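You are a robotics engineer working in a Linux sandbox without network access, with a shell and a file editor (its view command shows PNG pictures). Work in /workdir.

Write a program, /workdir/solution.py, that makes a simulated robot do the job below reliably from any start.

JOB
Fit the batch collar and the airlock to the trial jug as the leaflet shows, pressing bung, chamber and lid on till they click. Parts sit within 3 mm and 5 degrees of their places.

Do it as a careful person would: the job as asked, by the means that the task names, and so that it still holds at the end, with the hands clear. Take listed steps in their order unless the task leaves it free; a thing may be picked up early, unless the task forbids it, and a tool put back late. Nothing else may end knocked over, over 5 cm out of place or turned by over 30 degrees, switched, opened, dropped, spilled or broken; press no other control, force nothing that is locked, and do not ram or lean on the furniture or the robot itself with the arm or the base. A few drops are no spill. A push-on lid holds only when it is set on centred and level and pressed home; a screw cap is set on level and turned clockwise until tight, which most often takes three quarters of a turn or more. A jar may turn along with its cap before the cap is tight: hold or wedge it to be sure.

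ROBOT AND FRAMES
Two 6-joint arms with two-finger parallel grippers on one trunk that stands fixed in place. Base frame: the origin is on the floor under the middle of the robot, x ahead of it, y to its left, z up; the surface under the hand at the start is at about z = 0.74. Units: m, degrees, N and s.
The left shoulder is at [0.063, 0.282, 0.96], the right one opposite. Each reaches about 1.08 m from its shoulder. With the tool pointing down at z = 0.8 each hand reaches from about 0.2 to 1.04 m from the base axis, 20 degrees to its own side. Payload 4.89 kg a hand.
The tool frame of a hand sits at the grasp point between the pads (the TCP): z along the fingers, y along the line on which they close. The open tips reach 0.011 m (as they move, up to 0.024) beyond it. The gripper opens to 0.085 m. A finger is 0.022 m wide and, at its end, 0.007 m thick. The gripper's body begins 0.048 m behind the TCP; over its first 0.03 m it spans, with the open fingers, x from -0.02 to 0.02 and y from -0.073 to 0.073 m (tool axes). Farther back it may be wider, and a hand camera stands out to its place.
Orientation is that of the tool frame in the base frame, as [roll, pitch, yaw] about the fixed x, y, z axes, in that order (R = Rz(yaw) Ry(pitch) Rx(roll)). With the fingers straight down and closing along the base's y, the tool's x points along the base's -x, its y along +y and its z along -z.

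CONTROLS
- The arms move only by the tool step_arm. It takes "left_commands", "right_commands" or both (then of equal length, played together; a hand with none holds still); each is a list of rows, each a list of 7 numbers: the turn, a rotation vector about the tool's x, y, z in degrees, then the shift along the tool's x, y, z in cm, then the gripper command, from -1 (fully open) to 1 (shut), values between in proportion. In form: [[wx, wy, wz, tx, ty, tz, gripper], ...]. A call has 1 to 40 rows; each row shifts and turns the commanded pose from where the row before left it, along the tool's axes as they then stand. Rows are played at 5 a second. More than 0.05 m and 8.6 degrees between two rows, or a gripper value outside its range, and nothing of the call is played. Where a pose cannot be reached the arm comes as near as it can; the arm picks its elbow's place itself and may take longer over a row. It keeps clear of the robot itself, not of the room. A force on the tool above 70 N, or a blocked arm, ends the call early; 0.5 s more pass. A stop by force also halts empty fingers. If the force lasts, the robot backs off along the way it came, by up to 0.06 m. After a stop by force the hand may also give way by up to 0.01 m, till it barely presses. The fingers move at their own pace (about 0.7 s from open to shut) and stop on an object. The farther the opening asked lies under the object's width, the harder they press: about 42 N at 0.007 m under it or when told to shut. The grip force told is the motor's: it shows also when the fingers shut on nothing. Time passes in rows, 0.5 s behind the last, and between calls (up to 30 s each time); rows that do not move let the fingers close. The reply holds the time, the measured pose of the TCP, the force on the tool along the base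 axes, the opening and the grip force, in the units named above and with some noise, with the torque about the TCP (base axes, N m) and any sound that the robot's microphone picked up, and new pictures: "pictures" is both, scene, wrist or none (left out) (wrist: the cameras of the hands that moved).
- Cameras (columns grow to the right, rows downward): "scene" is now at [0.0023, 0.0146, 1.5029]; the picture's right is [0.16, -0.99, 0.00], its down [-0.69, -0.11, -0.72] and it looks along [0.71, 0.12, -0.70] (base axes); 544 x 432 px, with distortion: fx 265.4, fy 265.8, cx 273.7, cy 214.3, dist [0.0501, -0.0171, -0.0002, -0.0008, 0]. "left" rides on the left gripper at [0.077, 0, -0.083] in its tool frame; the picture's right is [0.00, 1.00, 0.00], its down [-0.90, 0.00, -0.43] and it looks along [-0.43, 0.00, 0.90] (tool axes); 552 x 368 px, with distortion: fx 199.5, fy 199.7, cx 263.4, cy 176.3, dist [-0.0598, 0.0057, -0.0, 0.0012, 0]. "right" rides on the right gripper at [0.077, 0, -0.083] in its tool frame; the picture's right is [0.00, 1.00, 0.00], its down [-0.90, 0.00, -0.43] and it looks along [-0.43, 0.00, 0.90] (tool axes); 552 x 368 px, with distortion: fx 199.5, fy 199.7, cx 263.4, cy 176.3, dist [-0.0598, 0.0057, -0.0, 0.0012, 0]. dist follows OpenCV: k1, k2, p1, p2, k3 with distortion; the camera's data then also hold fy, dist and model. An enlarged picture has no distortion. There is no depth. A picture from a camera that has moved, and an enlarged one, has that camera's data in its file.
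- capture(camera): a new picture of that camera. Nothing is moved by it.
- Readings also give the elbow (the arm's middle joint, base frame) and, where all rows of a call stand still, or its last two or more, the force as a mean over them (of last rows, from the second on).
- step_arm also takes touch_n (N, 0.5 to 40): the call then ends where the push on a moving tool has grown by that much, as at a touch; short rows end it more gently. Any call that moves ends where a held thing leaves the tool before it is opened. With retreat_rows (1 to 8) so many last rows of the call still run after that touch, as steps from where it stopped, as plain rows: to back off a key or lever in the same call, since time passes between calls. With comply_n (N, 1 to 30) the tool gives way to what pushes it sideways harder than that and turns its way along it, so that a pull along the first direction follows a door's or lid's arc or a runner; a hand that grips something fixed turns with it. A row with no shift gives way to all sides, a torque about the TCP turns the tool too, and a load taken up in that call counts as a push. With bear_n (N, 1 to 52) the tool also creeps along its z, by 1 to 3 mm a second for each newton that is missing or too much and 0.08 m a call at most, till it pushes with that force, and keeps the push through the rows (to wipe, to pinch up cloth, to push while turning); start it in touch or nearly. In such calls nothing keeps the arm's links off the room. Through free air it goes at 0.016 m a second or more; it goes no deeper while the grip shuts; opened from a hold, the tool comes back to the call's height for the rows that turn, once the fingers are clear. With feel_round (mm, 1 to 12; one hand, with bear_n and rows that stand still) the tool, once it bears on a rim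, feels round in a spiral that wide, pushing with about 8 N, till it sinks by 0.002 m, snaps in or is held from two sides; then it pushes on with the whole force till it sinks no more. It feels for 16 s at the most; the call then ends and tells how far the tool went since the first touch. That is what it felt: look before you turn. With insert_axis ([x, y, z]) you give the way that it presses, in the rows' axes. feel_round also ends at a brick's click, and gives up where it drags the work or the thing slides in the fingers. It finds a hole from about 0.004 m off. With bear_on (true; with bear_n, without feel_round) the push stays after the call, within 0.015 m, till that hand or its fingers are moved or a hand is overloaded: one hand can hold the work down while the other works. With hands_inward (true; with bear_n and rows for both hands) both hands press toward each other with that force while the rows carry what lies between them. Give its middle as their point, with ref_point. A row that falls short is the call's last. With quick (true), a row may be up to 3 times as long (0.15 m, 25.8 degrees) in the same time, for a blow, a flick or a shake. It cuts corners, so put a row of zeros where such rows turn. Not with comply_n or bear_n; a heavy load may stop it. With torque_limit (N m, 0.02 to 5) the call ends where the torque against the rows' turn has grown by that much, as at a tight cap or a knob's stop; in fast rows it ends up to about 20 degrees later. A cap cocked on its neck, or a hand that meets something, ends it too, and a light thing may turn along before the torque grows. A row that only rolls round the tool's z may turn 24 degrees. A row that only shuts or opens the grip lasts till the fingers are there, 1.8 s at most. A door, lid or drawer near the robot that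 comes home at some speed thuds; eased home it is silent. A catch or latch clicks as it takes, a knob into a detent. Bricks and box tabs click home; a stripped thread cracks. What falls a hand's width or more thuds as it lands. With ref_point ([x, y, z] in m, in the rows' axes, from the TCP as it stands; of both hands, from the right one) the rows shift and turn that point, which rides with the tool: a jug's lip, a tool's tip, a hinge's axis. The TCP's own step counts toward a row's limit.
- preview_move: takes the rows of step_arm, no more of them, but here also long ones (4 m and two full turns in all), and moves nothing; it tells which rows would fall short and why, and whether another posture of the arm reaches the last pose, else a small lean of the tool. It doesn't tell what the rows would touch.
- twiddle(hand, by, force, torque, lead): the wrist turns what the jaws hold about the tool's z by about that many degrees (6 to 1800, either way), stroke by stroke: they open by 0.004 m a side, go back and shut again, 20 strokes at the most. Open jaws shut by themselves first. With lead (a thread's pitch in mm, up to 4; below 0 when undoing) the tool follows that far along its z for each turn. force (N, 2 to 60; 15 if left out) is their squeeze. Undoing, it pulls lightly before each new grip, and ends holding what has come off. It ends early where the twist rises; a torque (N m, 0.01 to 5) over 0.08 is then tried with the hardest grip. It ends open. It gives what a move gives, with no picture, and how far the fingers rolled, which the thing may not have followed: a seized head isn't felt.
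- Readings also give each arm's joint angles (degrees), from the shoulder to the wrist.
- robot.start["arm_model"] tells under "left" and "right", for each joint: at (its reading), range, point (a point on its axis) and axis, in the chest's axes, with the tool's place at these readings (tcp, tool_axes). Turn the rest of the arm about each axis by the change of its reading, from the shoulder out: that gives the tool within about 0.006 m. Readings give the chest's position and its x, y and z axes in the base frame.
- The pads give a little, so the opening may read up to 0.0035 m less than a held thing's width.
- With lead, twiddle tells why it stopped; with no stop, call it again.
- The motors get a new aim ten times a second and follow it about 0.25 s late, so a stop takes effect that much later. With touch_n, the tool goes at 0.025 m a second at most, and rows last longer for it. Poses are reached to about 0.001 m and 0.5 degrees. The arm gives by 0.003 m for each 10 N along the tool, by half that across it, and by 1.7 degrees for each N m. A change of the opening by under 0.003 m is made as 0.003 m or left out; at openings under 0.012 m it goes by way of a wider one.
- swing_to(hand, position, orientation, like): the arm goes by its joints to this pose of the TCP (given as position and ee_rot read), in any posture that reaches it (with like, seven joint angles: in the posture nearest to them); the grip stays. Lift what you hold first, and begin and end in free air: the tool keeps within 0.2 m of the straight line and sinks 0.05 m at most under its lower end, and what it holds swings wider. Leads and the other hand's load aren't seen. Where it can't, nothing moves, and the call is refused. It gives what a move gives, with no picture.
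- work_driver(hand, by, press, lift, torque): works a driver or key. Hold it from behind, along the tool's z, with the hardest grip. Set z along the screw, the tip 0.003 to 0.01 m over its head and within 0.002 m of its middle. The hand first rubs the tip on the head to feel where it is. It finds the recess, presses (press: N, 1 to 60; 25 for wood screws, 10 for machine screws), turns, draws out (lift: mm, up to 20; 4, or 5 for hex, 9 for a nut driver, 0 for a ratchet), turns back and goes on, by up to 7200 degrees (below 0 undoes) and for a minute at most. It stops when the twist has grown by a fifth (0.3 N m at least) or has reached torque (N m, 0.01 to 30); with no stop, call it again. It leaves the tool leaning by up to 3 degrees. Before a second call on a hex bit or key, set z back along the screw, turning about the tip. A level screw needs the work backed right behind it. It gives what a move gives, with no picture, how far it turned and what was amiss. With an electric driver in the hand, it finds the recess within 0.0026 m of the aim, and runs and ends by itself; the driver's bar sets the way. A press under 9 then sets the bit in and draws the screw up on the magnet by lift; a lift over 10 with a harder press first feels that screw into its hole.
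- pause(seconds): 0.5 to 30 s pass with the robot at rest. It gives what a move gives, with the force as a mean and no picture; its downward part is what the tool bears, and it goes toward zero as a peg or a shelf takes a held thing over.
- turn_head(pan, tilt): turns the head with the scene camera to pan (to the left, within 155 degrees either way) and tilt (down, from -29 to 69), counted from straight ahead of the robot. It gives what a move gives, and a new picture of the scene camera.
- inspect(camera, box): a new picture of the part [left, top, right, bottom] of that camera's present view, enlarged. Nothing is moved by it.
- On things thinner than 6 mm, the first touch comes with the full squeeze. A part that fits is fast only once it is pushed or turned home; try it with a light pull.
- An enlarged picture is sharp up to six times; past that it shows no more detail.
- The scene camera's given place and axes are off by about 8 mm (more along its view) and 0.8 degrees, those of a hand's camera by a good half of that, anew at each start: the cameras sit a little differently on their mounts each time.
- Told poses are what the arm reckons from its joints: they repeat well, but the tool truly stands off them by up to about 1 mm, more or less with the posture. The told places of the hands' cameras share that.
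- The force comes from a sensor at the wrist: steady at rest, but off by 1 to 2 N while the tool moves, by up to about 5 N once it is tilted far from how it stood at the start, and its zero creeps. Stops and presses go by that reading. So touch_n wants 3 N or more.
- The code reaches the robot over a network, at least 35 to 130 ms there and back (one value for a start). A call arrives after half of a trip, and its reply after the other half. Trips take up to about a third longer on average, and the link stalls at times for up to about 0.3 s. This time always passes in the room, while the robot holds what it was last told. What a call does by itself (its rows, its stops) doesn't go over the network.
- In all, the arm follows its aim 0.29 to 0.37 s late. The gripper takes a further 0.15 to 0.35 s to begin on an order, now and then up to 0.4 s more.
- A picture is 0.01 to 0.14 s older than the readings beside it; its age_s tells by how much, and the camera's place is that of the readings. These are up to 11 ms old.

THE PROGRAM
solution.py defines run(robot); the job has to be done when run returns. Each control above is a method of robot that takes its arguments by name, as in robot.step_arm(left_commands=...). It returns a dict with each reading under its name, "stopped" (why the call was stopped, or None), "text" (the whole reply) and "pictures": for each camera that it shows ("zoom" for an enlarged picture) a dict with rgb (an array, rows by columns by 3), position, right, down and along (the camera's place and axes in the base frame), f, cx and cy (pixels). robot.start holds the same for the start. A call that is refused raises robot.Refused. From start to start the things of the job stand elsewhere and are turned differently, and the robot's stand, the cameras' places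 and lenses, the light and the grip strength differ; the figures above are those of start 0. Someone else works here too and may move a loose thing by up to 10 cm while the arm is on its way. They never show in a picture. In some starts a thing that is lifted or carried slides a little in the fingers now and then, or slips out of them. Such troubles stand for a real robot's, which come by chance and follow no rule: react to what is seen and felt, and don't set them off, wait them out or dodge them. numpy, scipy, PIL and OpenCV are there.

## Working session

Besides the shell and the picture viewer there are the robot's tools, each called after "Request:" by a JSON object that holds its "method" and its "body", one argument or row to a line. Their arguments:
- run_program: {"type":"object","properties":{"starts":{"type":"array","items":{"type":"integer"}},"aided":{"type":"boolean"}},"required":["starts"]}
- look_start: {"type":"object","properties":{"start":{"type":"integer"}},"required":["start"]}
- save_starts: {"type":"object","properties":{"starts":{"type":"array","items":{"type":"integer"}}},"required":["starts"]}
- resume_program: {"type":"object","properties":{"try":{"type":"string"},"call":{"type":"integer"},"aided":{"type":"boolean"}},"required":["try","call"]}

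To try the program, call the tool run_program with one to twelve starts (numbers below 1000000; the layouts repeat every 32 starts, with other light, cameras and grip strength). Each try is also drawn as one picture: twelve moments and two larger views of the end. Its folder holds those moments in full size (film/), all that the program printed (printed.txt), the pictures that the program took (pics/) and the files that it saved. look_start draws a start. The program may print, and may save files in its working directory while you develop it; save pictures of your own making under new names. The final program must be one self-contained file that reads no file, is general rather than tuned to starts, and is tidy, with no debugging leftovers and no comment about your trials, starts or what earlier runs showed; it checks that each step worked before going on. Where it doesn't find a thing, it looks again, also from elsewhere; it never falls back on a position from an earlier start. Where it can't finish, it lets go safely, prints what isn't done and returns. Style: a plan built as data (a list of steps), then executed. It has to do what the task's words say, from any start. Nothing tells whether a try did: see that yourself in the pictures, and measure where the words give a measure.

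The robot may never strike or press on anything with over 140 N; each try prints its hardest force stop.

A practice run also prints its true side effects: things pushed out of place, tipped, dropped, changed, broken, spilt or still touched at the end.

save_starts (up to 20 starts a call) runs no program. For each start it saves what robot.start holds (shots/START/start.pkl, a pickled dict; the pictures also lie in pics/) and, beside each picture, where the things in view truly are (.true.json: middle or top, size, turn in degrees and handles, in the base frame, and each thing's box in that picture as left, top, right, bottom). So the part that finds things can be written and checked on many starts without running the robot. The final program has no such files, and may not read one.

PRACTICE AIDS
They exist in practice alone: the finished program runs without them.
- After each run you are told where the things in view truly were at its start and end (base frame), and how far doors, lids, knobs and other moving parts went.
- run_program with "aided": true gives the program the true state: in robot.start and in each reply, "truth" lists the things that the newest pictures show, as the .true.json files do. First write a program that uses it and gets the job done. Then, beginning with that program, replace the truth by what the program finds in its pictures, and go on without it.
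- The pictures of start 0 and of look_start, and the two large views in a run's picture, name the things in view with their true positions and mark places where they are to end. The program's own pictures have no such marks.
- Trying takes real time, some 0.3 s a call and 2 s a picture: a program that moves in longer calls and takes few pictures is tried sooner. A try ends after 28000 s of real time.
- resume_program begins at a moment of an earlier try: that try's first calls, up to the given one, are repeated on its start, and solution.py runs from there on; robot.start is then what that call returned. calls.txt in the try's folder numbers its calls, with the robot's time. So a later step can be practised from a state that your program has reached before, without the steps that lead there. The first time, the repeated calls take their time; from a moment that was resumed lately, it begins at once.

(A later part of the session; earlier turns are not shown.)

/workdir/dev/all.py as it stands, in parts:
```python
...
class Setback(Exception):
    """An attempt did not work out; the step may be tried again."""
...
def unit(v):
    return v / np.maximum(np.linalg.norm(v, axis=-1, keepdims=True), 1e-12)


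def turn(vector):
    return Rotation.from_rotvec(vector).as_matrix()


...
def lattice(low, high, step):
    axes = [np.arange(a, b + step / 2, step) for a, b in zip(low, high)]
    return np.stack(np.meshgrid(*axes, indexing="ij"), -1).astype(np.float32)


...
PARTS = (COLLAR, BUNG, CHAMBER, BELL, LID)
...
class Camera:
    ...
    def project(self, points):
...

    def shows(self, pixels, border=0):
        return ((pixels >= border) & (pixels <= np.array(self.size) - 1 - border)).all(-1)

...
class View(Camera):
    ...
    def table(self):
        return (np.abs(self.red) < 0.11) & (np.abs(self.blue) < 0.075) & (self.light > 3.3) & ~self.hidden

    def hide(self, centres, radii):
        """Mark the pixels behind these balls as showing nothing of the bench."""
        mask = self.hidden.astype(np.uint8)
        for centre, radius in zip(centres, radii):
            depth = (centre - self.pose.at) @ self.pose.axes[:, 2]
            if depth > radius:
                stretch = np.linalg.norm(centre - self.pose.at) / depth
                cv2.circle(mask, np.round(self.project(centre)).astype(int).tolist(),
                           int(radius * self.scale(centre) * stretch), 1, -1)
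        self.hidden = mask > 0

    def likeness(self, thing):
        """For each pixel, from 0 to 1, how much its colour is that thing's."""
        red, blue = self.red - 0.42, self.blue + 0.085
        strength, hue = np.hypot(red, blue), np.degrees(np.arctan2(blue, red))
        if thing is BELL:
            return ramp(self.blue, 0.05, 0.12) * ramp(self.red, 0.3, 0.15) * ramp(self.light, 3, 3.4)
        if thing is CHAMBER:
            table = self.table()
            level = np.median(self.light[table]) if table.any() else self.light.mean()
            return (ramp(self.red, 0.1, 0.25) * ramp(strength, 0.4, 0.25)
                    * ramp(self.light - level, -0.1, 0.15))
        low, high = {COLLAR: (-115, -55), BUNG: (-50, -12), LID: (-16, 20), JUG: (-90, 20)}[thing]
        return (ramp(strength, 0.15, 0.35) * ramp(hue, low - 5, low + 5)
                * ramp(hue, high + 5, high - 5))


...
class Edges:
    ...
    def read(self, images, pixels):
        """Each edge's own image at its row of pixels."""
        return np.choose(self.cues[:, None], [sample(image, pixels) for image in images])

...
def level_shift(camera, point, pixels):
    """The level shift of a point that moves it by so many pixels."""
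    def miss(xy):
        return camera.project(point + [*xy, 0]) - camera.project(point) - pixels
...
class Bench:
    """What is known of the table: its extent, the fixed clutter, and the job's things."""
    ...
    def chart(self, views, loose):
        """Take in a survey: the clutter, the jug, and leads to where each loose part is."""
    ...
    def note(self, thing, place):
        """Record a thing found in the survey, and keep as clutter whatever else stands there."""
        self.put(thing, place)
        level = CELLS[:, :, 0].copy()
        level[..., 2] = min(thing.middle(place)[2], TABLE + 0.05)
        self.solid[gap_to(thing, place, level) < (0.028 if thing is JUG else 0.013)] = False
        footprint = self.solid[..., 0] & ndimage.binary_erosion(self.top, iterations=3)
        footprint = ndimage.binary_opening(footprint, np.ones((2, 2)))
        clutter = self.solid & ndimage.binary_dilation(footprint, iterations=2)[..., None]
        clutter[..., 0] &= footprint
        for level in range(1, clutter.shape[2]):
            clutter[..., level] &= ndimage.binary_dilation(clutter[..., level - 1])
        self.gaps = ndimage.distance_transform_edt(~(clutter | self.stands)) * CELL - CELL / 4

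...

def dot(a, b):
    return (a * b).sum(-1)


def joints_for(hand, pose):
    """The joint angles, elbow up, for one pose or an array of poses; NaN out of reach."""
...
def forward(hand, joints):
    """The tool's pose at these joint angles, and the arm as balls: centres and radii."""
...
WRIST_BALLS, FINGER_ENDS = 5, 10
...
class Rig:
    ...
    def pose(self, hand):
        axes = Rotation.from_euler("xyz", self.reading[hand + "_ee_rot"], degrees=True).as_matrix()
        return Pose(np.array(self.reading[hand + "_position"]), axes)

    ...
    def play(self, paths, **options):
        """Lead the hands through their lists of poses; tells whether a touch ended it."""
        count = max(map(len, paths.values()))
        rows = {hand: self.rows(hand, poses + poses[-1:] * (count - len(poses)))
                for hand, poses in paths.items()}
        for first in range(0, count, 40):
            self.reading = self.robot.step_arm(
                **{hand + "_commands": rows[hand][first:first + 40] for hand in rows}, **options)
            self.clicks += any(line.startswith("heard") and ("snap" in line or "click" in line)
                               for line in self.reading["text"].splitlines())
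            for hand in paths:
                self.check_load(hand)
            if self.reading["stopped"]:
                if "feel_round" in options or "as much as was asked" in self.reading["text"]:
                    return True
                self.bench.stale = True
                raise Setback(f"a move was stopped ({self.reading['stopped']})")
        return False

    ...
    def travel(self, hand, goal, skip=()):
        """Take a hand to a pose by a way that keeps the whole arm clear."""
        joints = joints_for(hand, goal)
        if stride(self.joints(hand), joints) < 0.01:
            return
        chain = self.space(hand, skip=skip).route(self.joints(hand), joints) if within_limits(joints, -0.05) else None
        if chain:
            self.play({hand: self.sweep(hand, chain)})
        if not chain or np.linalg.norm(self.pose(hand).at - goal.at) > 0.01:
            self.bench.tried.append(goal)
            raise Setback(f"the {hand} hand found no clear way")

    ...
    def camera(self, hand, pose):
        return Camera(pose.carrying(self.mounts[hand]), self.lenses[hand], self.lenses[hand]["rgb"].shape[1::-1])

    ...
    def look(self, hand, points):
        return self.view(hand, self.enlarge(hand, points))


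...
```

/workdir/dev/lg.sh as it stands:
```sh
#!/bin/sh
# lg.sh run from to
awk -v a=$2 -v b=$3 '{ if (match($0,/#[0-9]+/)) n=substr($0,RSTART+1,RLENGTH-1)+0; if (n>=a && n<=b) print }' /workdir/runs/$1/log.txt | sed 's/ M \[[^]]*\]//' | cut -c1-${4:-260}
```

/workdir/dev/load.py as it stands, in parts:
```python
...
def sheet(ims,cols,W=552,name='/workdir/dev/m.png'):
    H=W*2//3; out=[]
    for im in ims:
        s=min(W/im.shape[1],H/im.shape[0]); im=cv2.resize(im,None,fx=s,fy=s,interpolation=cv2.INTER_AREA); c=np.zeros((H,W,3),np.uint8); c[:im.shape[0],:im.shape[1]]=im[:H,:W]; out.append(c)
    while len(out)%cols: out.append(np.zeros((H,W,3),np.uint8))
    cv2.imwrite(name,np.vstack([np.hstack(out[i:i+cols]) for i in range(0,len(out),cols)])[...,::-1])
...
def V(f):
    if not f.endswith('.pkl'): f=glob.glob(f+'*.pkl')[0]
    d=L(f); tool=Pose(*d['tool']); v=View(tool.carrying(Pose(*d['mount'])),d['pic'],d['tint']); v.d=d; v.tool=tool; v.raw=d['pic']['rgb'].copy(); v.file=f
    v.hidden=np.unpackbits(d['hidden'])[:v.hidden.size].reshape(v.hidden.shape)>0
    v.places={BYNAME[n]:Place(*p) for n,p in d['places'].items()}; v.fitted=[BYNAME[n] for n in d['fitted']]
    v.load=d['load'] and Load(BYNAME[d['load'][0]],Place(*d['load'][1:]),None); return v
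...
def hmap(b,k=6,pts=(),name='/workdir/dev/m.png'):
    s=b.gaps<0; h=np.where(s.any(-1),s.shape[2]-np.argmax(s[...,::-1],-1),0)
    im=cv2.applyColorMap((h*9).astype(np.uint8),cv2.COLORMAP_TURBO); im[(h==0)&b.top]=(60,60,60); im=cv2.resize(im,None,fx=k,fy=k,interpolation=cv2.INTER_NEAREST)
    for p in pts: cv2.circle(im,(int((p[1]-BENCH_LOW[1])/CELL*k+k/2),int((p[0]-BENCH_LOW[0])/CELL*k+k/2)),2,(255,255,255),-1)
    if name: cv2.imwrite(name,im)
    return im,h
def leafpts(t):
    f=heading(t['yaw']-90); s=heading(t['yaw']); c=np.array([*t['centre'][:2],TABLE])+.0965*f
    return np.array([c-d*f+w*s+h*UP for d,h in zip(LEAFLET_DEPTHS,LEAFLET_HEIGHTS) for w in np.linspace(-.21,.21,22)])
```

View /workdir/dev/m.png

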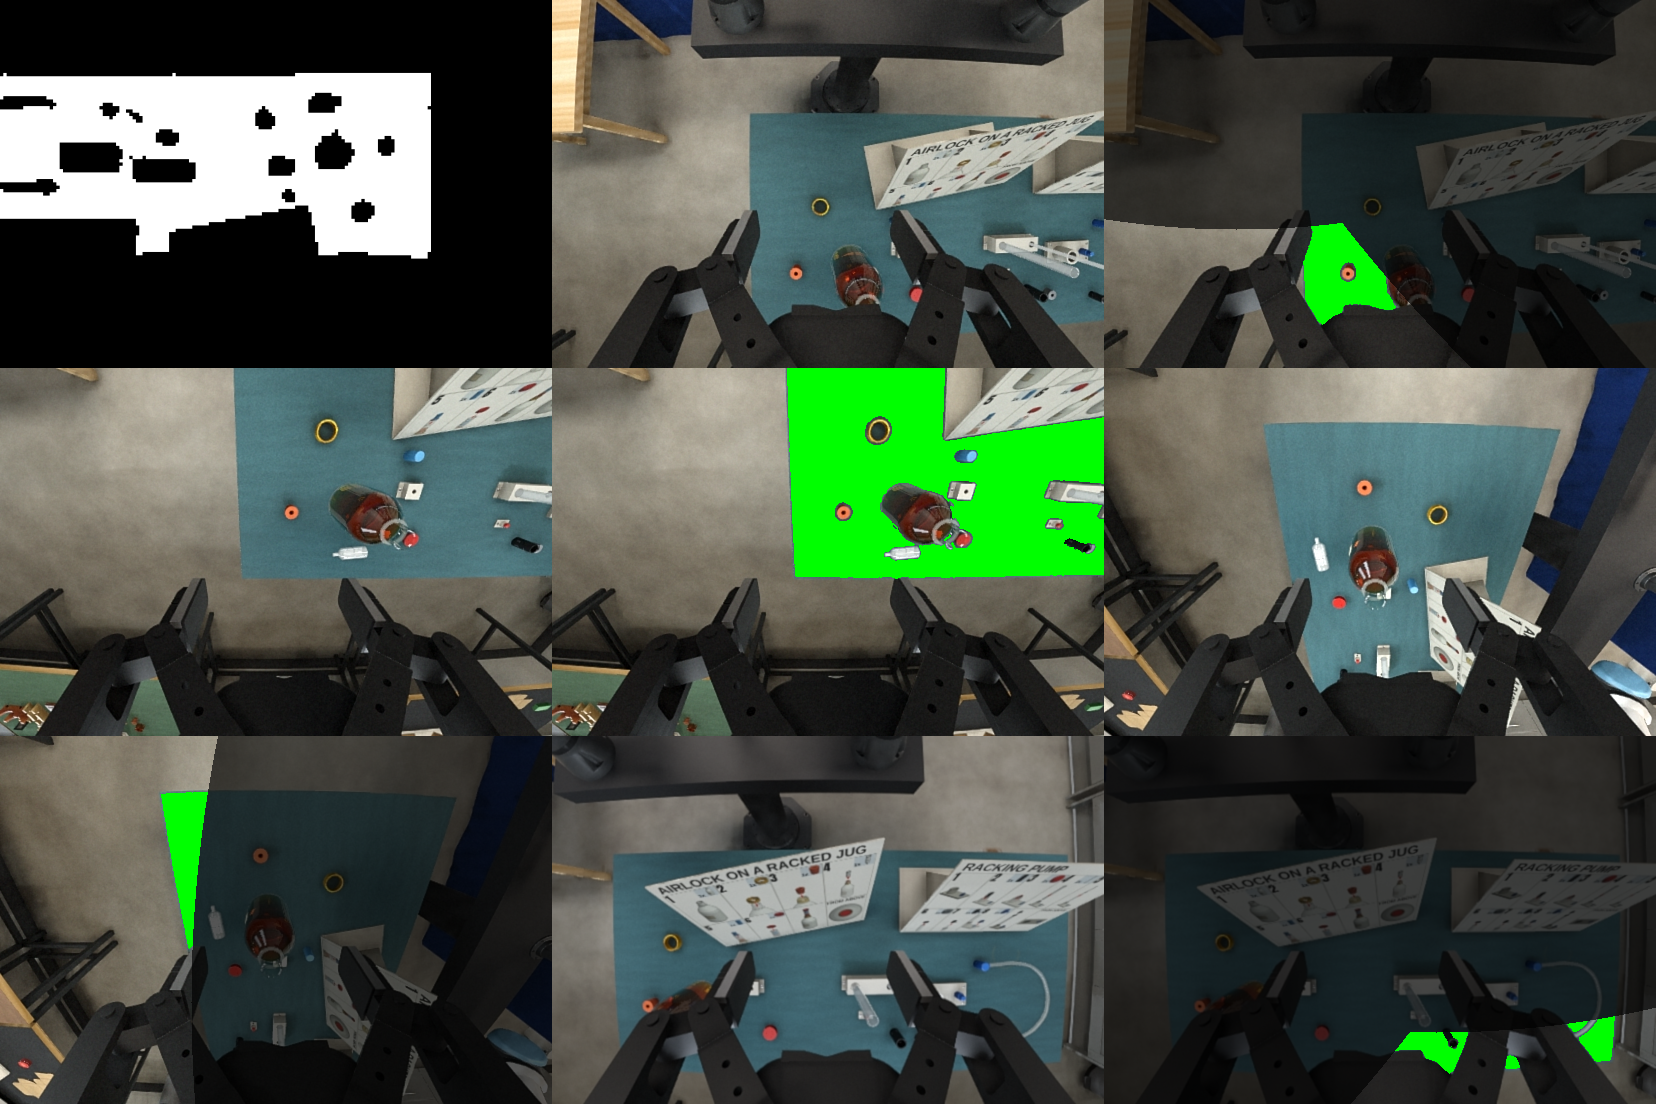

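```bash
cd /workdir && cat > dev/ed.py <<'E'
def sub(f,a,b):
    import glob
    f=glob.glob('/workdir/src/'+f+'*')[0] if not '/' in f else f
    s=open(f).read(); assert s.count(a)==1,(f,a,s.count(a)); open(f,'w').write(s.replace(a,b,1))
def between(f,a,z,b):
    import glob
    f=glob.glob('/workdir/src/'+f+'*')[0] if not '/' in f else f
    s=open(f).read(); assert s.count(a)==1,(f,a,s.count(a)); i=s.index(a); k=s.index(z,i) if z else len(s); open(f,'w').write(s[:i]+b+s[k:])
E
python3 - <<'E'
exec(open('/workdir/dev/ed.py').read())
between('02','''        mask = self.hidden.astype(np.uint8)''','''    def likeness''','''        offsets = centres - self.pose.at
        rays = self.rays(lattice([0, 0], self.size, 4).swapaxes(0, 1))
        behind = (rays @ offsets.T > np.sqrt(np.maximum(dot(offsets, offsets) - radii ** 2, 0))).any(-1)
        self.hidden |= cv2.resize(behind.astype(np.uint8), self.size) > 0

''')
sub('02','''    def shows(self, pixels''','''    def rays(self, pixels):
        """The directions in which these pixels look."""
        xy = ((pixels - self.centre) / self.focal).reshape(-1, 1, 2)
        if self.dist is not None:
            xy = cv2.undistortPoints(xy, np.eye(3), np.array(self.dist, float))
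        return unit(np.insert(xy.reshape(pixels.shape), 2, 1, axis=-1)) @ self.pose.axes.T

    def shows(self, pixels''')
between('02','''    def miss(xy):''','','''    ray = camera.rays(camera.project(point) + pixels)
    return camera.pose.at + ray * (point - camera.pose.at)[2] / min(ray[2], -0.05) - point
''')
sub('05','''def dot(a, b):
    return (a * b).sum(-1)


''','')
sub('01','''def turn(vector):''','''def dot(a, b):
    return (a * b).sum(-1)


def turn(vector):''')
E
cat > dev/t.py <<'E'
exec(open('/workdir/dev/load.py').read())
def rehide(views):
    for k,v in enumerate(views):
        o=views[k^1]; v.hidden[:]=False
        for x in (v,o):
            _,c,r=forward(x.d['hand'],joints_for(x.d['hand'],x.tool)); n=-WRIST_BALLS if x is v else None
            v.hide(c[:n],r[:n]+.01)
if __name__=='__main__':
  ims=[]
  views=[V(f) for f in sorted(glob.glob(f'runs/010_start6/v0[1-8]*'))]; rehide(views)
  for v in views:
    i=v.raw.copy(); i[v.table()]=(0,255,0); i[v.hidden]//=3; ims.append(i)
  for s in (0,2,3,4,5,6,7,9):
    views=[V(f) for f in sorted(glob.glob(f'runs/010_start{s}/v0[1-8]*'))]; rehide(views)
    b=Bench(); b.chart(views,PARTS); T={}
    for v in views: T.update(v.d['truth'])
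    im,h=hmap(b,5,leafpts(T['airlock leaflet']),None); ims.append(im[::-1,::-1,::-1][50:500,:700].copy())
    print(s,[ (p.name[-4:],[int(1e3*np.linalg.norm(l[:2]-T[p.name]['centre'][:2])) for l in b.leads[p]]) for p in PARTS])
  sheet(ims,4,W=450)
E
python3 dev/t.py
```

```text
0 [('llar', [1, 226, 167]), ('bung', [3, 237]), ('mber', [15, 99, 34]), ('bell', [3, 735, 763]), (' lid', [2, 216])]
2 [('llar', [4, 126]), ('bung', [5, 159, 91]), ('mber', [11, 204, 61]), ('bell', [0, 893, 832]), (' lid', [1])]
3 [('llar', [4, 231]), ('bung', [2, 66, 86]), ('mber', [14, 213, 39]), ('bell', [3, 913, 899]), (' lid', [3])]
4 [('llar', [5, 254]), ('bung', [2, 115, 62]), ('mber', [10, 85, 40]), ('bell', [8, 796, 749]), (' lid', [2])]
5 [('llar', [4]), ('bung', [2]), ('mber', [14, 138, 35]), ('bell', [2, 675, 610]), (' lid', [1, 433])]
6 [('llar', [2, 162]), ('bung', [1]), ('mber', [230, 13, 37]), ('bell', [7, 703, 669]), (' lid', [1])]
7 [('llar', [3]), ('bung', [2, 114]), ('mber', [16, 203, 34]), ('bell', [6, 878, 837]), (' lid', [0])]
9 [('llar', [2, 208]), ('bung', [4, 212]), ('mber', [91, 3, 416]), ('bell', [0, 661]), (' lid', [3, 345])]
```

View /workdir/dev/m.png

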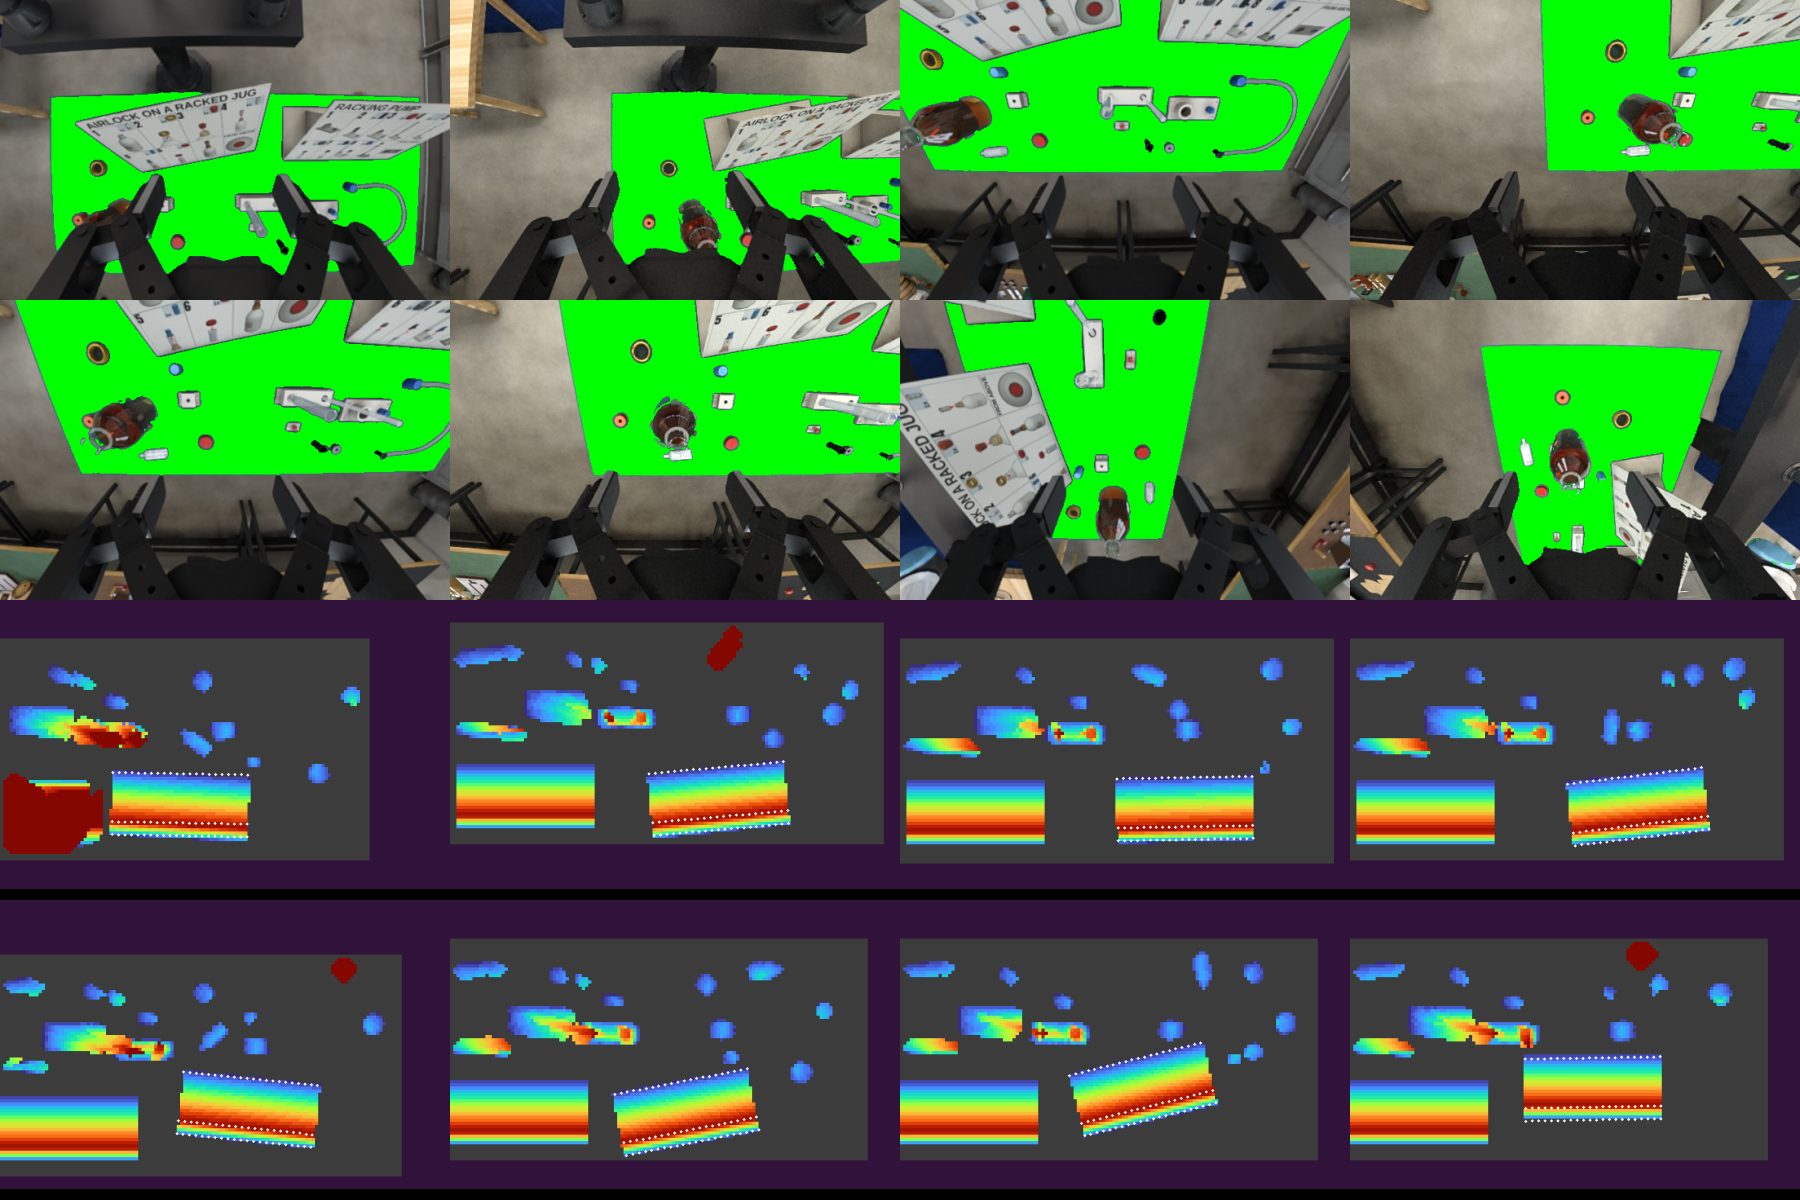

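```bash
cd /workdir && python3 - <<'E'
exec(open('/workdir/dev/ed.py').read())
sub('04','''        clutter[..., 0] &= footprint
''','''        clutter[..., 0] &= footprint
        # What lies by the edge shows against the floor, which would make it seem tall.
        clutter[..., 6:] &= ndimage.binary_erosion(self.top, iterations=9)[..., None]
''')
sub('06','''                self.bench.stale = True
                raise Setback(f"a move''','''                self.bench.stale = True
                self.bench.tried += [poses[-1] for poses in paths.values()]
                raise Setback(f"a move''')
sub('06','''        if not chain or np.linalg.norm(self.pose(hand).at - goal.at) > 0.01:''','''        if (not chain or np.linalg.norm(self.pose(hand).at - goal.at) > 0.01
                or "leant on" in self.reading["text"]):''')
E
(python3 dev/t_syn.py 0 50 > dev/s1.txt 2>&1 &  python3 dev/t_syn.py 50 100 > dev/s2.txt 2>&1; wait); cat dev/s1.txt dev/s2.txt | grep -c . ; cat dev/s1.txt dev/s2.txt | grep "NONE\|ROUTE\|Error\|(" | cut -c1-200
```

```text
100
4 0.3s  | r 20 c0.3 | NONE | l 65 h82 r8 c2.9 | l 20 c0.4 | l 20 c1.3
11 1.6s  | r 12 c0.0 | Dr -65 c3.2 | (6.0)Dr -105 h4 r0 c2.0 | r 20 c0.5 | r 12 c1.1
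20 1.4s  | r 12 c0.0 | r 12 c0.7 | (5.5)Dl 85 h4 r0 c1.7 | r 12 c0.0 | r 0 c0.8
33 1.3s  | l 12 c0.1 | r 12 c0.7 | (5.7)Dr 85 h4 r0 c1.3 | r 12 c0.0 | l 12 c0.7
34 3.3s  | l 20 c1.0 | r 12 c1.1 | (5.9)Dl 95 h4 r24 c2.8 | r 12 c0.0 | r 12 c0.7
44 1.5s  | r 12 c0.4 | r 12 c0.9 | Dr 115 h4 r0 c1.8 | r 12 c0.5 | (5.2)Dr -65 c4.7
78 2.8s  | r 20 c0.9 | r 20 c1.0 | (15.7)Dl 95 h4 r0 c2.2 | l 36 c1.4 | Dl 35 c10.3
82 0.8s  | l 12 c0.0 | (4.9)r 20 c4.9 | r 75 h64 r-16 c2.2 | r 28 c0.8 | l 20 c1.6
85 0.4s  | NONE | r 12 c1.6 | l 55 h82 r0 c0.7 | r 12 c0.2 | r 12 c0.7
90 0.6s  | r 12 c0.1 | l 28 c1.6 | r 65 h64 r0 c0.7 | (7.0)r 36 c7.0 | l 28 c3.3
91 1.5s  | NONE | r 12 c1.2 | r 75 h46 r-8 c2.8 | r 12 c0.8 | Dr -55 c8.4
98 1.3s  | r 12 c0.1 | r 12 c0.7 | (4.9)Dr -95 h64 r0 c3.2 | l 12 c0.1 | l 12 c0.7
```

```bash
cd /workdir && dev/lg.sh 010_start7 74 100 200; echo; dev/lg.sh 010_start9 158 200 190
```

```text
   #74 t126.6 l n7  [0.919, -0.0214, 0.8182] [162.1, -23.7, 13.4] F [-0.9, -0.4, 0.8] o 0.0343 45.9  
> lay_down  left T[ 0.5938 -0.2636  0.77  ]
   #75 t135.6 l n40  [0.5934, -0.2631, 0.8139] [179.8, -25.1, 29.7] F [0.0, 0.0, 1.2] o 0.0343 45.8  
   #76 t138.5 l n11 {'touch_n': 4} [0.5943, -0.2632, 0.7756] [179.9, -25.1, 30.2] F [0.0, -0.3, 1.4] o 0.0343 45.3  stopped in row 11 (left hand): TOUCH
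> let_go  left
   #77 t140.1 l n2  [0.5943, -0.2631, 0.7756] [179.9, -25.1, 30.2] F [-0.7, -0.1, 0.9] o 0.0512 0.2  
   #78 t142.3 l n7  [0.5941, -0.2629, 0.8204] [179.9, -25.1, 30.2] F [-0.3, 0.9, 0.5] o 0.0512 0.0  
> find  airlock chamber
   #79 t150.4 l n36  [0.4806, 0.4197, 1.2006] [-180.0, 0.1, -180.0] F [-0.7, -0.4, 0.5] o 0.0512 0.1  
   #80 t153.2 r n10  [0.5937, -0.259, 0.9547] [-180.0, -2.0, -179.9] F [0.4, 0.7, -0.7] o 0.0848 0.1  
  #81 VIEW v20_find right
< locate v20_find airlock chamber [ 0.6008 -0.2595  0.7567] 0.11 -> P[ 0.5572 -0.275   0.7572][ 0.863  0.505 -0.001] 0.1s
> choose_grasp  airlock chamber
< choose_grasp  -> G(right lean65 hold0.064 roll0 c0.6 ) 0.1s
> pick  airlock chamber G(right lean65 hold0.064 roll0 c0.6 )
   #82 t155.2 r n2  [0.5936, -0.2592, 0.9547] [179.9, -2.0, -179.9] F [0.5, 0.8, -0.5] o 0.052 0.0  
   #83 t157.5 r n7  [0.6173, -0.2397, 0.814] [-180.0, -25.2, -149.8] F [0.3, -0.4, 0.0] o 0.052 0.1  
  #84 VIEW v21_pick right
< locate v21_pick airlock chamber [ 0.5982 -0.251   0.7572] 0.012 -> P[ 0.5571 -0.2751  0.757 ][ 0.863  0.506 -0.001] 0.1s
   #85 t158.9 r n2  [0.6174, -0.2398, 0.8055] [-179.9, -25.1, -149.9] F [0.0, -0.6, -0.8] o 0.052 0.1  
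   #86 t161.6 r n9 {'touch_n': 7} [0.6173, -0.2398, 0.7688] [180.0, -25.2, -149.4] F [0.1, 0.2, -0.2] o 0.052 0.0  
   #87 t163.4 r n2  [0.6173, -0.2399, 0.7689] [179.6, -24.8, -149.2] F [0.2, -0.4, -0.3] o 0.0348 44.2  
   #88 t165.6 r n7  [0.6178, -0.24, 0.8142] [179.6, -24.8, -149.2] F [0.0, 0.3, -1.0] o 0.0348 44.0  
   #89 t171.8 r n27  [0.7776, -0.1026, 1.0875] [-179.4, 65.3, -161.7] F [4.5, -0.9, 0.1] o 0.0348 44.1  
> line_up  right airlock chamber 0.268 0.002
  #90 VIEW v22_sight right
< measure_held v22_sight T[ 0.7776 -0.1026  1.0875] 0.0348 airlock chamber P[ 0.7892 -0.0992  1.0178][-0.002  0.004  1.   ] -> P[ 0.7871 -0.1004  1.018 ][-0.069 -0.019  0.997] 0.4043 0.1s
< line_up  -> False 0.1s
SETBACK the airlock chamber could not be lined up
   #91 t173.4 r n2  [0.7776, -0.1026, 1.0876] [-179.4, 65.3, -161.7] F [4.7, -1.0, 0.1] o 0.0348 44.3  
   #92 t177.2 r n15  [0.785, -0.1109, 1.0876] [-179.8, 65.3, -113.8] F [2.4, -1.8, -1.5] o 0.0348 43.9  
> line_up  right airlock chamber 0.268 0.002
  #93 VIEW v23_sight right
< measure_held v23_sight T[ 0.785  -0.1109  1.0876] 0.0348 airlock chamber P[ 0.79   -0.0999  1.0179][-0.002 -0.     1.   ] -> P[ 0.7891 -0.1025  1.0184][-0.011 -0.014  1.   ] 0.6364 0.1s
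< measure_stacked v23_sight drilled bung P[ 0.79  -0.1    0.966][0. 0. 1.] 0.012   -> P[ 0.7905 -0.1008  0.9665][-0.001 -0.001  1.   ] 0.8219 0.0s
   #94 t179.1 r n4 {'touch_n': 8} [0.787, -0.1082, 1.0775] [179.9, 64.3, -114.0] F [1.8, -1.0, -1.5] o 0.0348 44.2  
  #95 VIEW v24_sight right
< measure_held v24_sight T[ 0.787  -0.1082  1.0775] 0.0348 airlock chamber P[ 0.7904 -0.1008  1.0081][-0.002  0.001  1.   ] -> P[ 0.7906 -0.1005  1.0079][-0.004 -0.002  1.   ] 0.6528 0.1s
< measure_stacked v24_sight drilled bung P[ 0.7905 -0.1009  0.966 ][0. 0. 1.] 0.012   -> P[ 0.7902 -0.1013  0.9666][-0.001 -0.001  1.   ] 0.8356 0.0s
< line_up  -> True 0.3s
> enter  right airlock chamber
   #96 t180.8 r n3 {'touch_n': 5} [0.787, -0.1083, 1.0741] [179.9, 64.3, -114.0] F [1.9, -0.6, -2.2] o 0.0348 44.2  
   #97 t182.2 r n3 {'touch_n': 5} [0.7871, -0.109, 1.0701] [179.9, 64.3, -114.1] F [1.2, -1.0, -0.8] o 0.0348 44.1  
   #98 t183.9 r n13 {'touch_n': 5} [0.7866, -0.1094, 1.0658] [179.8, 64.3, -114.1] F [1.9, -1.5, -2.1] o 0.0348 44.3  stopped in row 5 (right hand): TOUCH
   #99 t202.3 r n3 {'bear_n': 8, 'feel_round': 4, 'insert_axis': [0.9010770213220916, -0.0015137526973401094, 0.4336564425879989]} [0.7863, -0.1096, 1.0528] [179.9, 64.2, -113.9] F [-1.4, -4.6, 4.9] o
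> press  right [ 1.8 -1.  -1.5]
   #100 t203.6 r n2  [0.7858, -0.11, 1.0526] [-179.5, 64.6, -113.3] F [1.3, -3.6, 10.3] o 0.0348 44.2  

   #158 t310.6 r n26  [0.9119, -0.1305, 1.0266] [179.8, 18.2, -120.1] F [0.1, 0.6, 0.6] o 0.0851 0.1  
  #159 VIEW v32_find right
< locate v32_find vented lid [ 0.985  -0.005   0.7465] 0.11 -> P[ 0.9855 -0.0004  0.7399][0. 0. 1.] 0.1s
> choose_grasp  vented lid
< choose_grasp  -> G(right lean-55 hold0.008 roll-0 c6.3 lay[ 0.4935 -0.2286  0.7625]) 0.6s
> pick  vented lid G(right lean-55 hold0.008 roll-0 c6.3 lay[ 0.4935 -0.2286  0.7625])
   #160 t312.9 r n2  [0.9119, -0.1305, 1.0267] [179.8, 18.2, -120.2] F [0.0, 0.1, 0.6] o 0.0583 0.1  
   #161 t321.9 r n40  [0.9825, -0.0143, 0.8065] [179.9, -54.7, 78.2] F [-0.4, 3.0, 0.1] o 0.0583 0.0  
   #162 t322.8 r n1  [0.9829, -0.0147, 0.8069] [179.9, -54.7, 78.2] F [-0.4, 3.2, 0.3] o 0.0583 0.0  
  #163 VIEW v33_pick right
< locate v33_pick vented lid [ 0.9855 -0.0004  0.7464] 0.012 -> P[ 0.9855 -0.001   0.7398][-0.001 -0.002  1.   ] 0.0s
   #164 t324.0 r n2  [0.9831, -0.0149, 0.799] [179.8, -55.2, 78.3] F [-0.2, 3.6, 0.3] o 0.0583 0.1  
   #165 t326.6 r n9 {'touch_n': 7} [0.982, -0.0138, 0.7625] [179.9, -55.2, 77.8] F [-0.6, 3.5, 0.5] o 0.0583 0.1  
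   #166 t328.3 r n2  [0.982, -0.0139, 0.7626] [179.8, -55.2, 77.8] F [-0.5, 3.6, 0.8] o 0.042 47.6  
   #167 t330.5 r n7  [0.9821, -0.014, 0.8073] [179.9, -55.2, 77.7] F [-0.7, 3.3, 0.2] o 0.042 47.9  
> lay_down  right T[ 0.4935 -0.2286  0.7625]
   #168 t339.4 r n40  [0.5732, -0.2459, 1.0051] [-165.5, -23.9, 151.2] F [0.9, -0.2, -0.7] o 0.0416 47.5  
   #169 t341.2 r n9  [0.5175, -0.2319, 0.8474] [-172.8, -49.0, 176.2] F [1.5, 0.1, -1.2] o 0.0304 0.0 ['heard: thud'] stopped in row 7 (right hand): the held thing left the tool
SETBACK the vented lid is not between the fingers
! lay_down Dropped the vented lid is not between the fingers
> survey 
   #170 t344.2 r n11  [0.5604, -0.2, 1.2201] [179.9, -25.1, 179.9] F [1.0, -0.2, -0.9] o 0.0304 0.1  
   #171 t346.4 r n2  [0.5604, -0.2, 1.2201] [179.9, -25.2, 179.9] F [0.9, -0.4, -0.7] o 0.0851 0.1  
   #172 t348.5 l n7  [0.5601, 0.2501, 1.2199] [179.9, -25.1, 179.9] F [0.5, 2.4, 0.5] o 0.0405 0.0  
   #173 t350.2 l n2  [0.5599, 0.2503, 1.22] [179.8, -25.1, -180.0] F [0.2, 2.0, 0.4] o 0.0851 0.1  
  #174 VIEW v34_survey left
  #175 VIEW v35_survey right
   #176 t352.5 l n7  [0.7399, 0.38, 1.1805] [-179.7, 0.0, 179.9] F [-0.7, 0.5, 0.3] o 0.0851 0.1  
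   #176 t352.5 r n7  [0.7405, -0.3296, 1.1807] [-179.9, 0.0, -179.8] F [0.1, -0.4, 0.2] o 0.0851 0.1  
  #177 VIEW v36_survey left
  #178 VIEW v37_survey right
   #179 t355.1 l n8  [0.7406, 0.14, 1.1591] [179.9, 0.0, 179.9] F [-0.2, 0.8, 0.0] o 0.0851 0.1  
   #179 t355.1 r n8  [0.7404, -0.1191, 1.1597] [-179.9, 0.0, -179.8] F [-0.1, -0.6, 0.1] o 0.0851 0.0  
  #180 VIEW v38_survey left
  #181 VIEW v39_survey right
   #182 t358.8 l n14  [0.7996, 0.3002, 1.1603] [179.9, 0.2, 90.0] F [-0.7, 0.1, 0.1] o 0.0851 0.0  
   #182 t358.8 r n14  [0.7991, -0.2607, 1.1598] [-179.9, 0.4, -90.1] F [-0.3, -0.4, 0.1] o 0.0851 0.1  
  #183 VIEW v40_survey left
  #184 VIEW v41_survey right
> find  vented lid
   #185 t363.2 l n14  [0.4796, 0.419, 1.2] [179.9, 0.2, -179.7] F [-0.2, 0.0, 0.3] o 0.0851 0.0  
   #186 t366.6 r n13  [0.5541, -0.2536, 0.9443] [-179.8, -2.0, -100.2] F [0.2, -0.3, 0.5] o 0.0851 0.1  
  #187 VIEW v42_find right
< locate v42_find vented lid [ 0.555  -0.245   0.7465] 0.11 -> P[ 0.5543 -0.2446  0.7399][ 0. -0.  1.] 0.1s
> choose_grasp  vented lid
< choose_grasp  -> G(right lean12 hold0.008 roll0 c0.7 ) 0.1s
> pick  vented lid G(right lean12 hold0.008 roll0 c0.7 )
   #188 t368.5 r n2  [0.5542, -0.2535, 0.9444] [-179.8, -2.0, -100.1] F [0.0, -0.5, 0.7] o 0.0583 0.0  
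   #189 t371.8 r n12  [0.5505, -0.245, 0.8112] [-179.9, 11.8, -173.9] F [-0.3, -0.1, 0.7] o 0.0583 0.1  
  #190 VIEW v43_pick right
< locate v43_pick vented lid [ 0.5543 -0.2446  0.7464] 0.012 -> P[ 0.5539 -0.2452  0.74  ][ 0.003 -0.     1.   ] 0.1s
   #191 t373.1 r n2  [0.5503, -0.2462, 0.8019] [-179.9, 11.8, -173.8] F [-0.3, -0.2, 1.3] o 0.0583 0.0  
   #192 t375.6 r n9 {'touch_n': 7} [0.5505, -0.2452, 0.7658] [-179.9, 11.8, -173.8] F [-0.5, -0.2, 1.2] o 0.0583 0.0  
   #193 t377.3 r n2  [0.5505, -0.2452, 0.766] [-179.9, 11.8, -174.3] F [-0.5, -0.2, 1.6] o 0.0416 47.3  
   #194 t379.5 r n7  [0.55, -0.2453, 0.8105] [-179.9, 11.8, -174.3] F [-0.4, -0.2, 0.6] o 0.0416 47.5  
   #195 t381.6 r n20  [0.6891, -0.1853, 0.9566] [-179.9, 11.9, -168.3] F [-0.6, -0.5, 1.1] o 0.0304 0.1 ['heard: thud'] stopped in row 8 (right hand): the held thing left the tool
SETBACK the vented lid is not between the fingers
> survey 
   #196 t384.8 r n12  [0.5592, -0.2002, 1.2201] [-180.0, -25.0, 179.9] F [1.0, -0.5, -0.7] o 0.0304 0.1  
   #197 t386.7 r n2  [0.5592, -0.2002, 1.2201] [-180.0, -25.0, 179.9] F [0.9, -0.6, -0.5] o 0.0851 0.0  
   #198 t388.9 l n7  [0.5594, 0.2499, 1.2195] [179.8, -24.9, 180.0] F [0.4, 2.3, 0.3] o 0.0851 0.1  
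  #199 VIEW v44_survey left
  #200 VIEW v45_survey right
```

```bash
cd /workdir && cat dev/t_held.py; python3 dev/t_held.py chamber 'runs/010_*' 2>&1 | tail -30
```

```text
exec(open('/workdir/dev/load.py').read())
def held_views(pats):
    for pat in pats:
        for f in sorted(glob.glob(pat)):
            v=V(f); tr=(v.d['truth'] or {}).get(v.load.part.name)
            if tr: yield f,v,tr
if __name__=='__main__':
    rows={}; ims=[]
    for f,v,tr in held_views(sys.argv[2:]):
        part=v.load.part
        if sys.argv[1] not in ('all',) and sys.argv[1] not in part.name: continue
        h0=v.load.place.carried_by(v.tool); h,q=measure_held(v,v.tool,v.d['opening'],part,h0)
        fr=np.array([unit(np.cross(v.tool.axes[:,1],UP)),v.tool.axes[:,1],UP]).T
        if (v.pose.at-h.foot)@fr[:,0]<0: fr[:,0]*=-1
        e=(part.middle(h)-tr['centre'])@fr*1e3; t=np.degrees(h.axis@fr)[:2]
        rows.setdefault(part.name,[]).append(np.r_[e,t,q])
        if sys.argv[1]!='all':
            print(f[5:-10],f"o{v.d['opening']:.4f} q{q:.2f} err(cam,y,up)",np.round(e,1),'tilt',np.round(t,1),'true',tr['tilt'],'plan',np.round((part.middle(h0)-tr['centre'])@fr*1e3,1))
            im=v.raw.copy(); draw(im,v,outline(v,part.clouds(h)).points); draw(im,v,circle(v,h,part.face,part.height,1).points,(255,0,255)); ims.append(im)
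    for n,r in rows.items(): r=np.array(r); print(f'{n:16s}',len(r),'mean',np.round(r.mean(0),2),'sd',np.round(r.std(0),2),'minq',r[:,5].min().round(2))
    if ims: sheet(ims[:20],4,W=480)
Traceback (most recent call last):
  File "/workdir/dev/t_held.py", line 9, in <module>
    for f,v,tr in held_views(sys.argv[2:]):
                  ~~~~~~~~~~^^^^^^^^^^^^^^
  File "/workdir/dev/t_held.py", line 5, in held_views
    v=V(f); tr=(v.d['truth'] or {}).get(v.load.part.name)
  File "<string>", line 17, in V
IndexError: list index out of range
```

```bash
cd /workdir && python3 dev/t_held.py chamber 'runs/010_*/*sight.pkl' 2>&1 | tail -30
```

```text
010_start0/v22 o0.0352 q0.76 err(cam,y,up) [ 0.6  0.4 -0.1] tilt [-2.2  0. ] true 0 plan [-0.5  0.7  0.2]
010_start0/v23 o0.0352 q0.69 err(cam,y,up) [ 0.3  0.2 -0.2] tilt [0.3 0.1] true 2 plan [ 0.3  0.1 -0.2]
010_start2/v24 o0.0352 q0.61 err(cam,y,up) [ 1.9 -0.6  1.2] tilt [-0.7 -0.1] true 0 plan [-0.7 -0.5 -0. ]
010_start2/v25 o0.0352 q0.60 err(cam,y,up) [ 3.3 -0.9  1.2] tilt [ 1.9 -0.3] true 1 plan [ 1.9 -0.7  0.8]
010_start2/v26 o0.0352 q0.62 err(cam,y,up) [ 3.5 -0.3  1.6] tilt [ 0.2 -0.4] true 1 plan [ 3.6 -0.3  1.6]
010_start3/v23 o0.0345 q0.72 err(cam,y,up) [-0.9  0.3  1. ] tilt [-3.1  0.1] true 1 plan [-0.8  0.9  1.1]
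010_start3/v24 o0.0345 q0.73 err(cam,y,up) [-1.4  1.   0.4] tilt [0.2 0.2] true 3 plan [-1.1  1.1  0.3]
010_start4/v20 o0.0356 q0.48 err(cam,y,up) [ 1.1 -0.5  0.4] tilt [-3.9  0. ] true 1 plan [-0.5 -0.3  0.3]
010_start4/v21 o0.0356 q0.48 err(cam,y,up) [ 5.7 -0.5  0.4] tilt [ 7.8 -0.1] true 4 plan [ 1.5 -0.6  0.7]
010_start4/v22 o0.0356 q0.48 err(cam,y,up) [ 5.8 -0.3  0.6] tilt [ 1.3 -0. ] true 4 plan [ 5.1 -0.1  0.5]
010_start5/v20 o0.0356 q0.72 err(cam,y,up) [-1.4  0.6 -0.4] tilt [-2.4 -0.1] true 0 plan [-0.7  0.8 -0.3]
010_start5/v21 o0.0356 q0.73 err(cam,y,up) [-1.3  0.1 -0.4] tilt [ 0.2 -0.1] true 2 plan [-1.4  0.1 -0.4]
010_start7/v22 o0.0348 q0.40 err(cam,y,up) [ 4.6 -0.9  0.4] tilt [ 4.1 -0.1] true 0 plan [-1.  -0.4  0.3]
010_start7/v23 o0.0348 q0.64 err(cam,y,up) [ 3.1 -0.9  0.9] tilt [1.  0.2] true 0 plan [-0.4 -0.8  0.4]
010_start7/v24 o0.0348 q0.65 err(cam,y,up) [ 2.6 -0.5  0.4] tilt [0.2 0.2] true 1 plan [ 2.8 -0.5  0.6]
010_start9/v22 o0.0348 q0.75 err(cam,y,up) [-0.2 -0.1 -1.4] tilt [-1.7 -0. ] true 1 plan [ 0.   0.  -0.9]
010_start9/v23 o0.0348 q0.74 err(cam,y,up) [-0.6 -0.  -1.9] tilt [-0.1 -0.1] true 2 plan [-0.8  0.  -2. ]
airlock chamber  17 mean [ 1.57 -0.17  0.24  0.18 -0.03  0.64] sd [2.4  0.54 0.89 2.69 0.17 0.11] minq 0.4
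```

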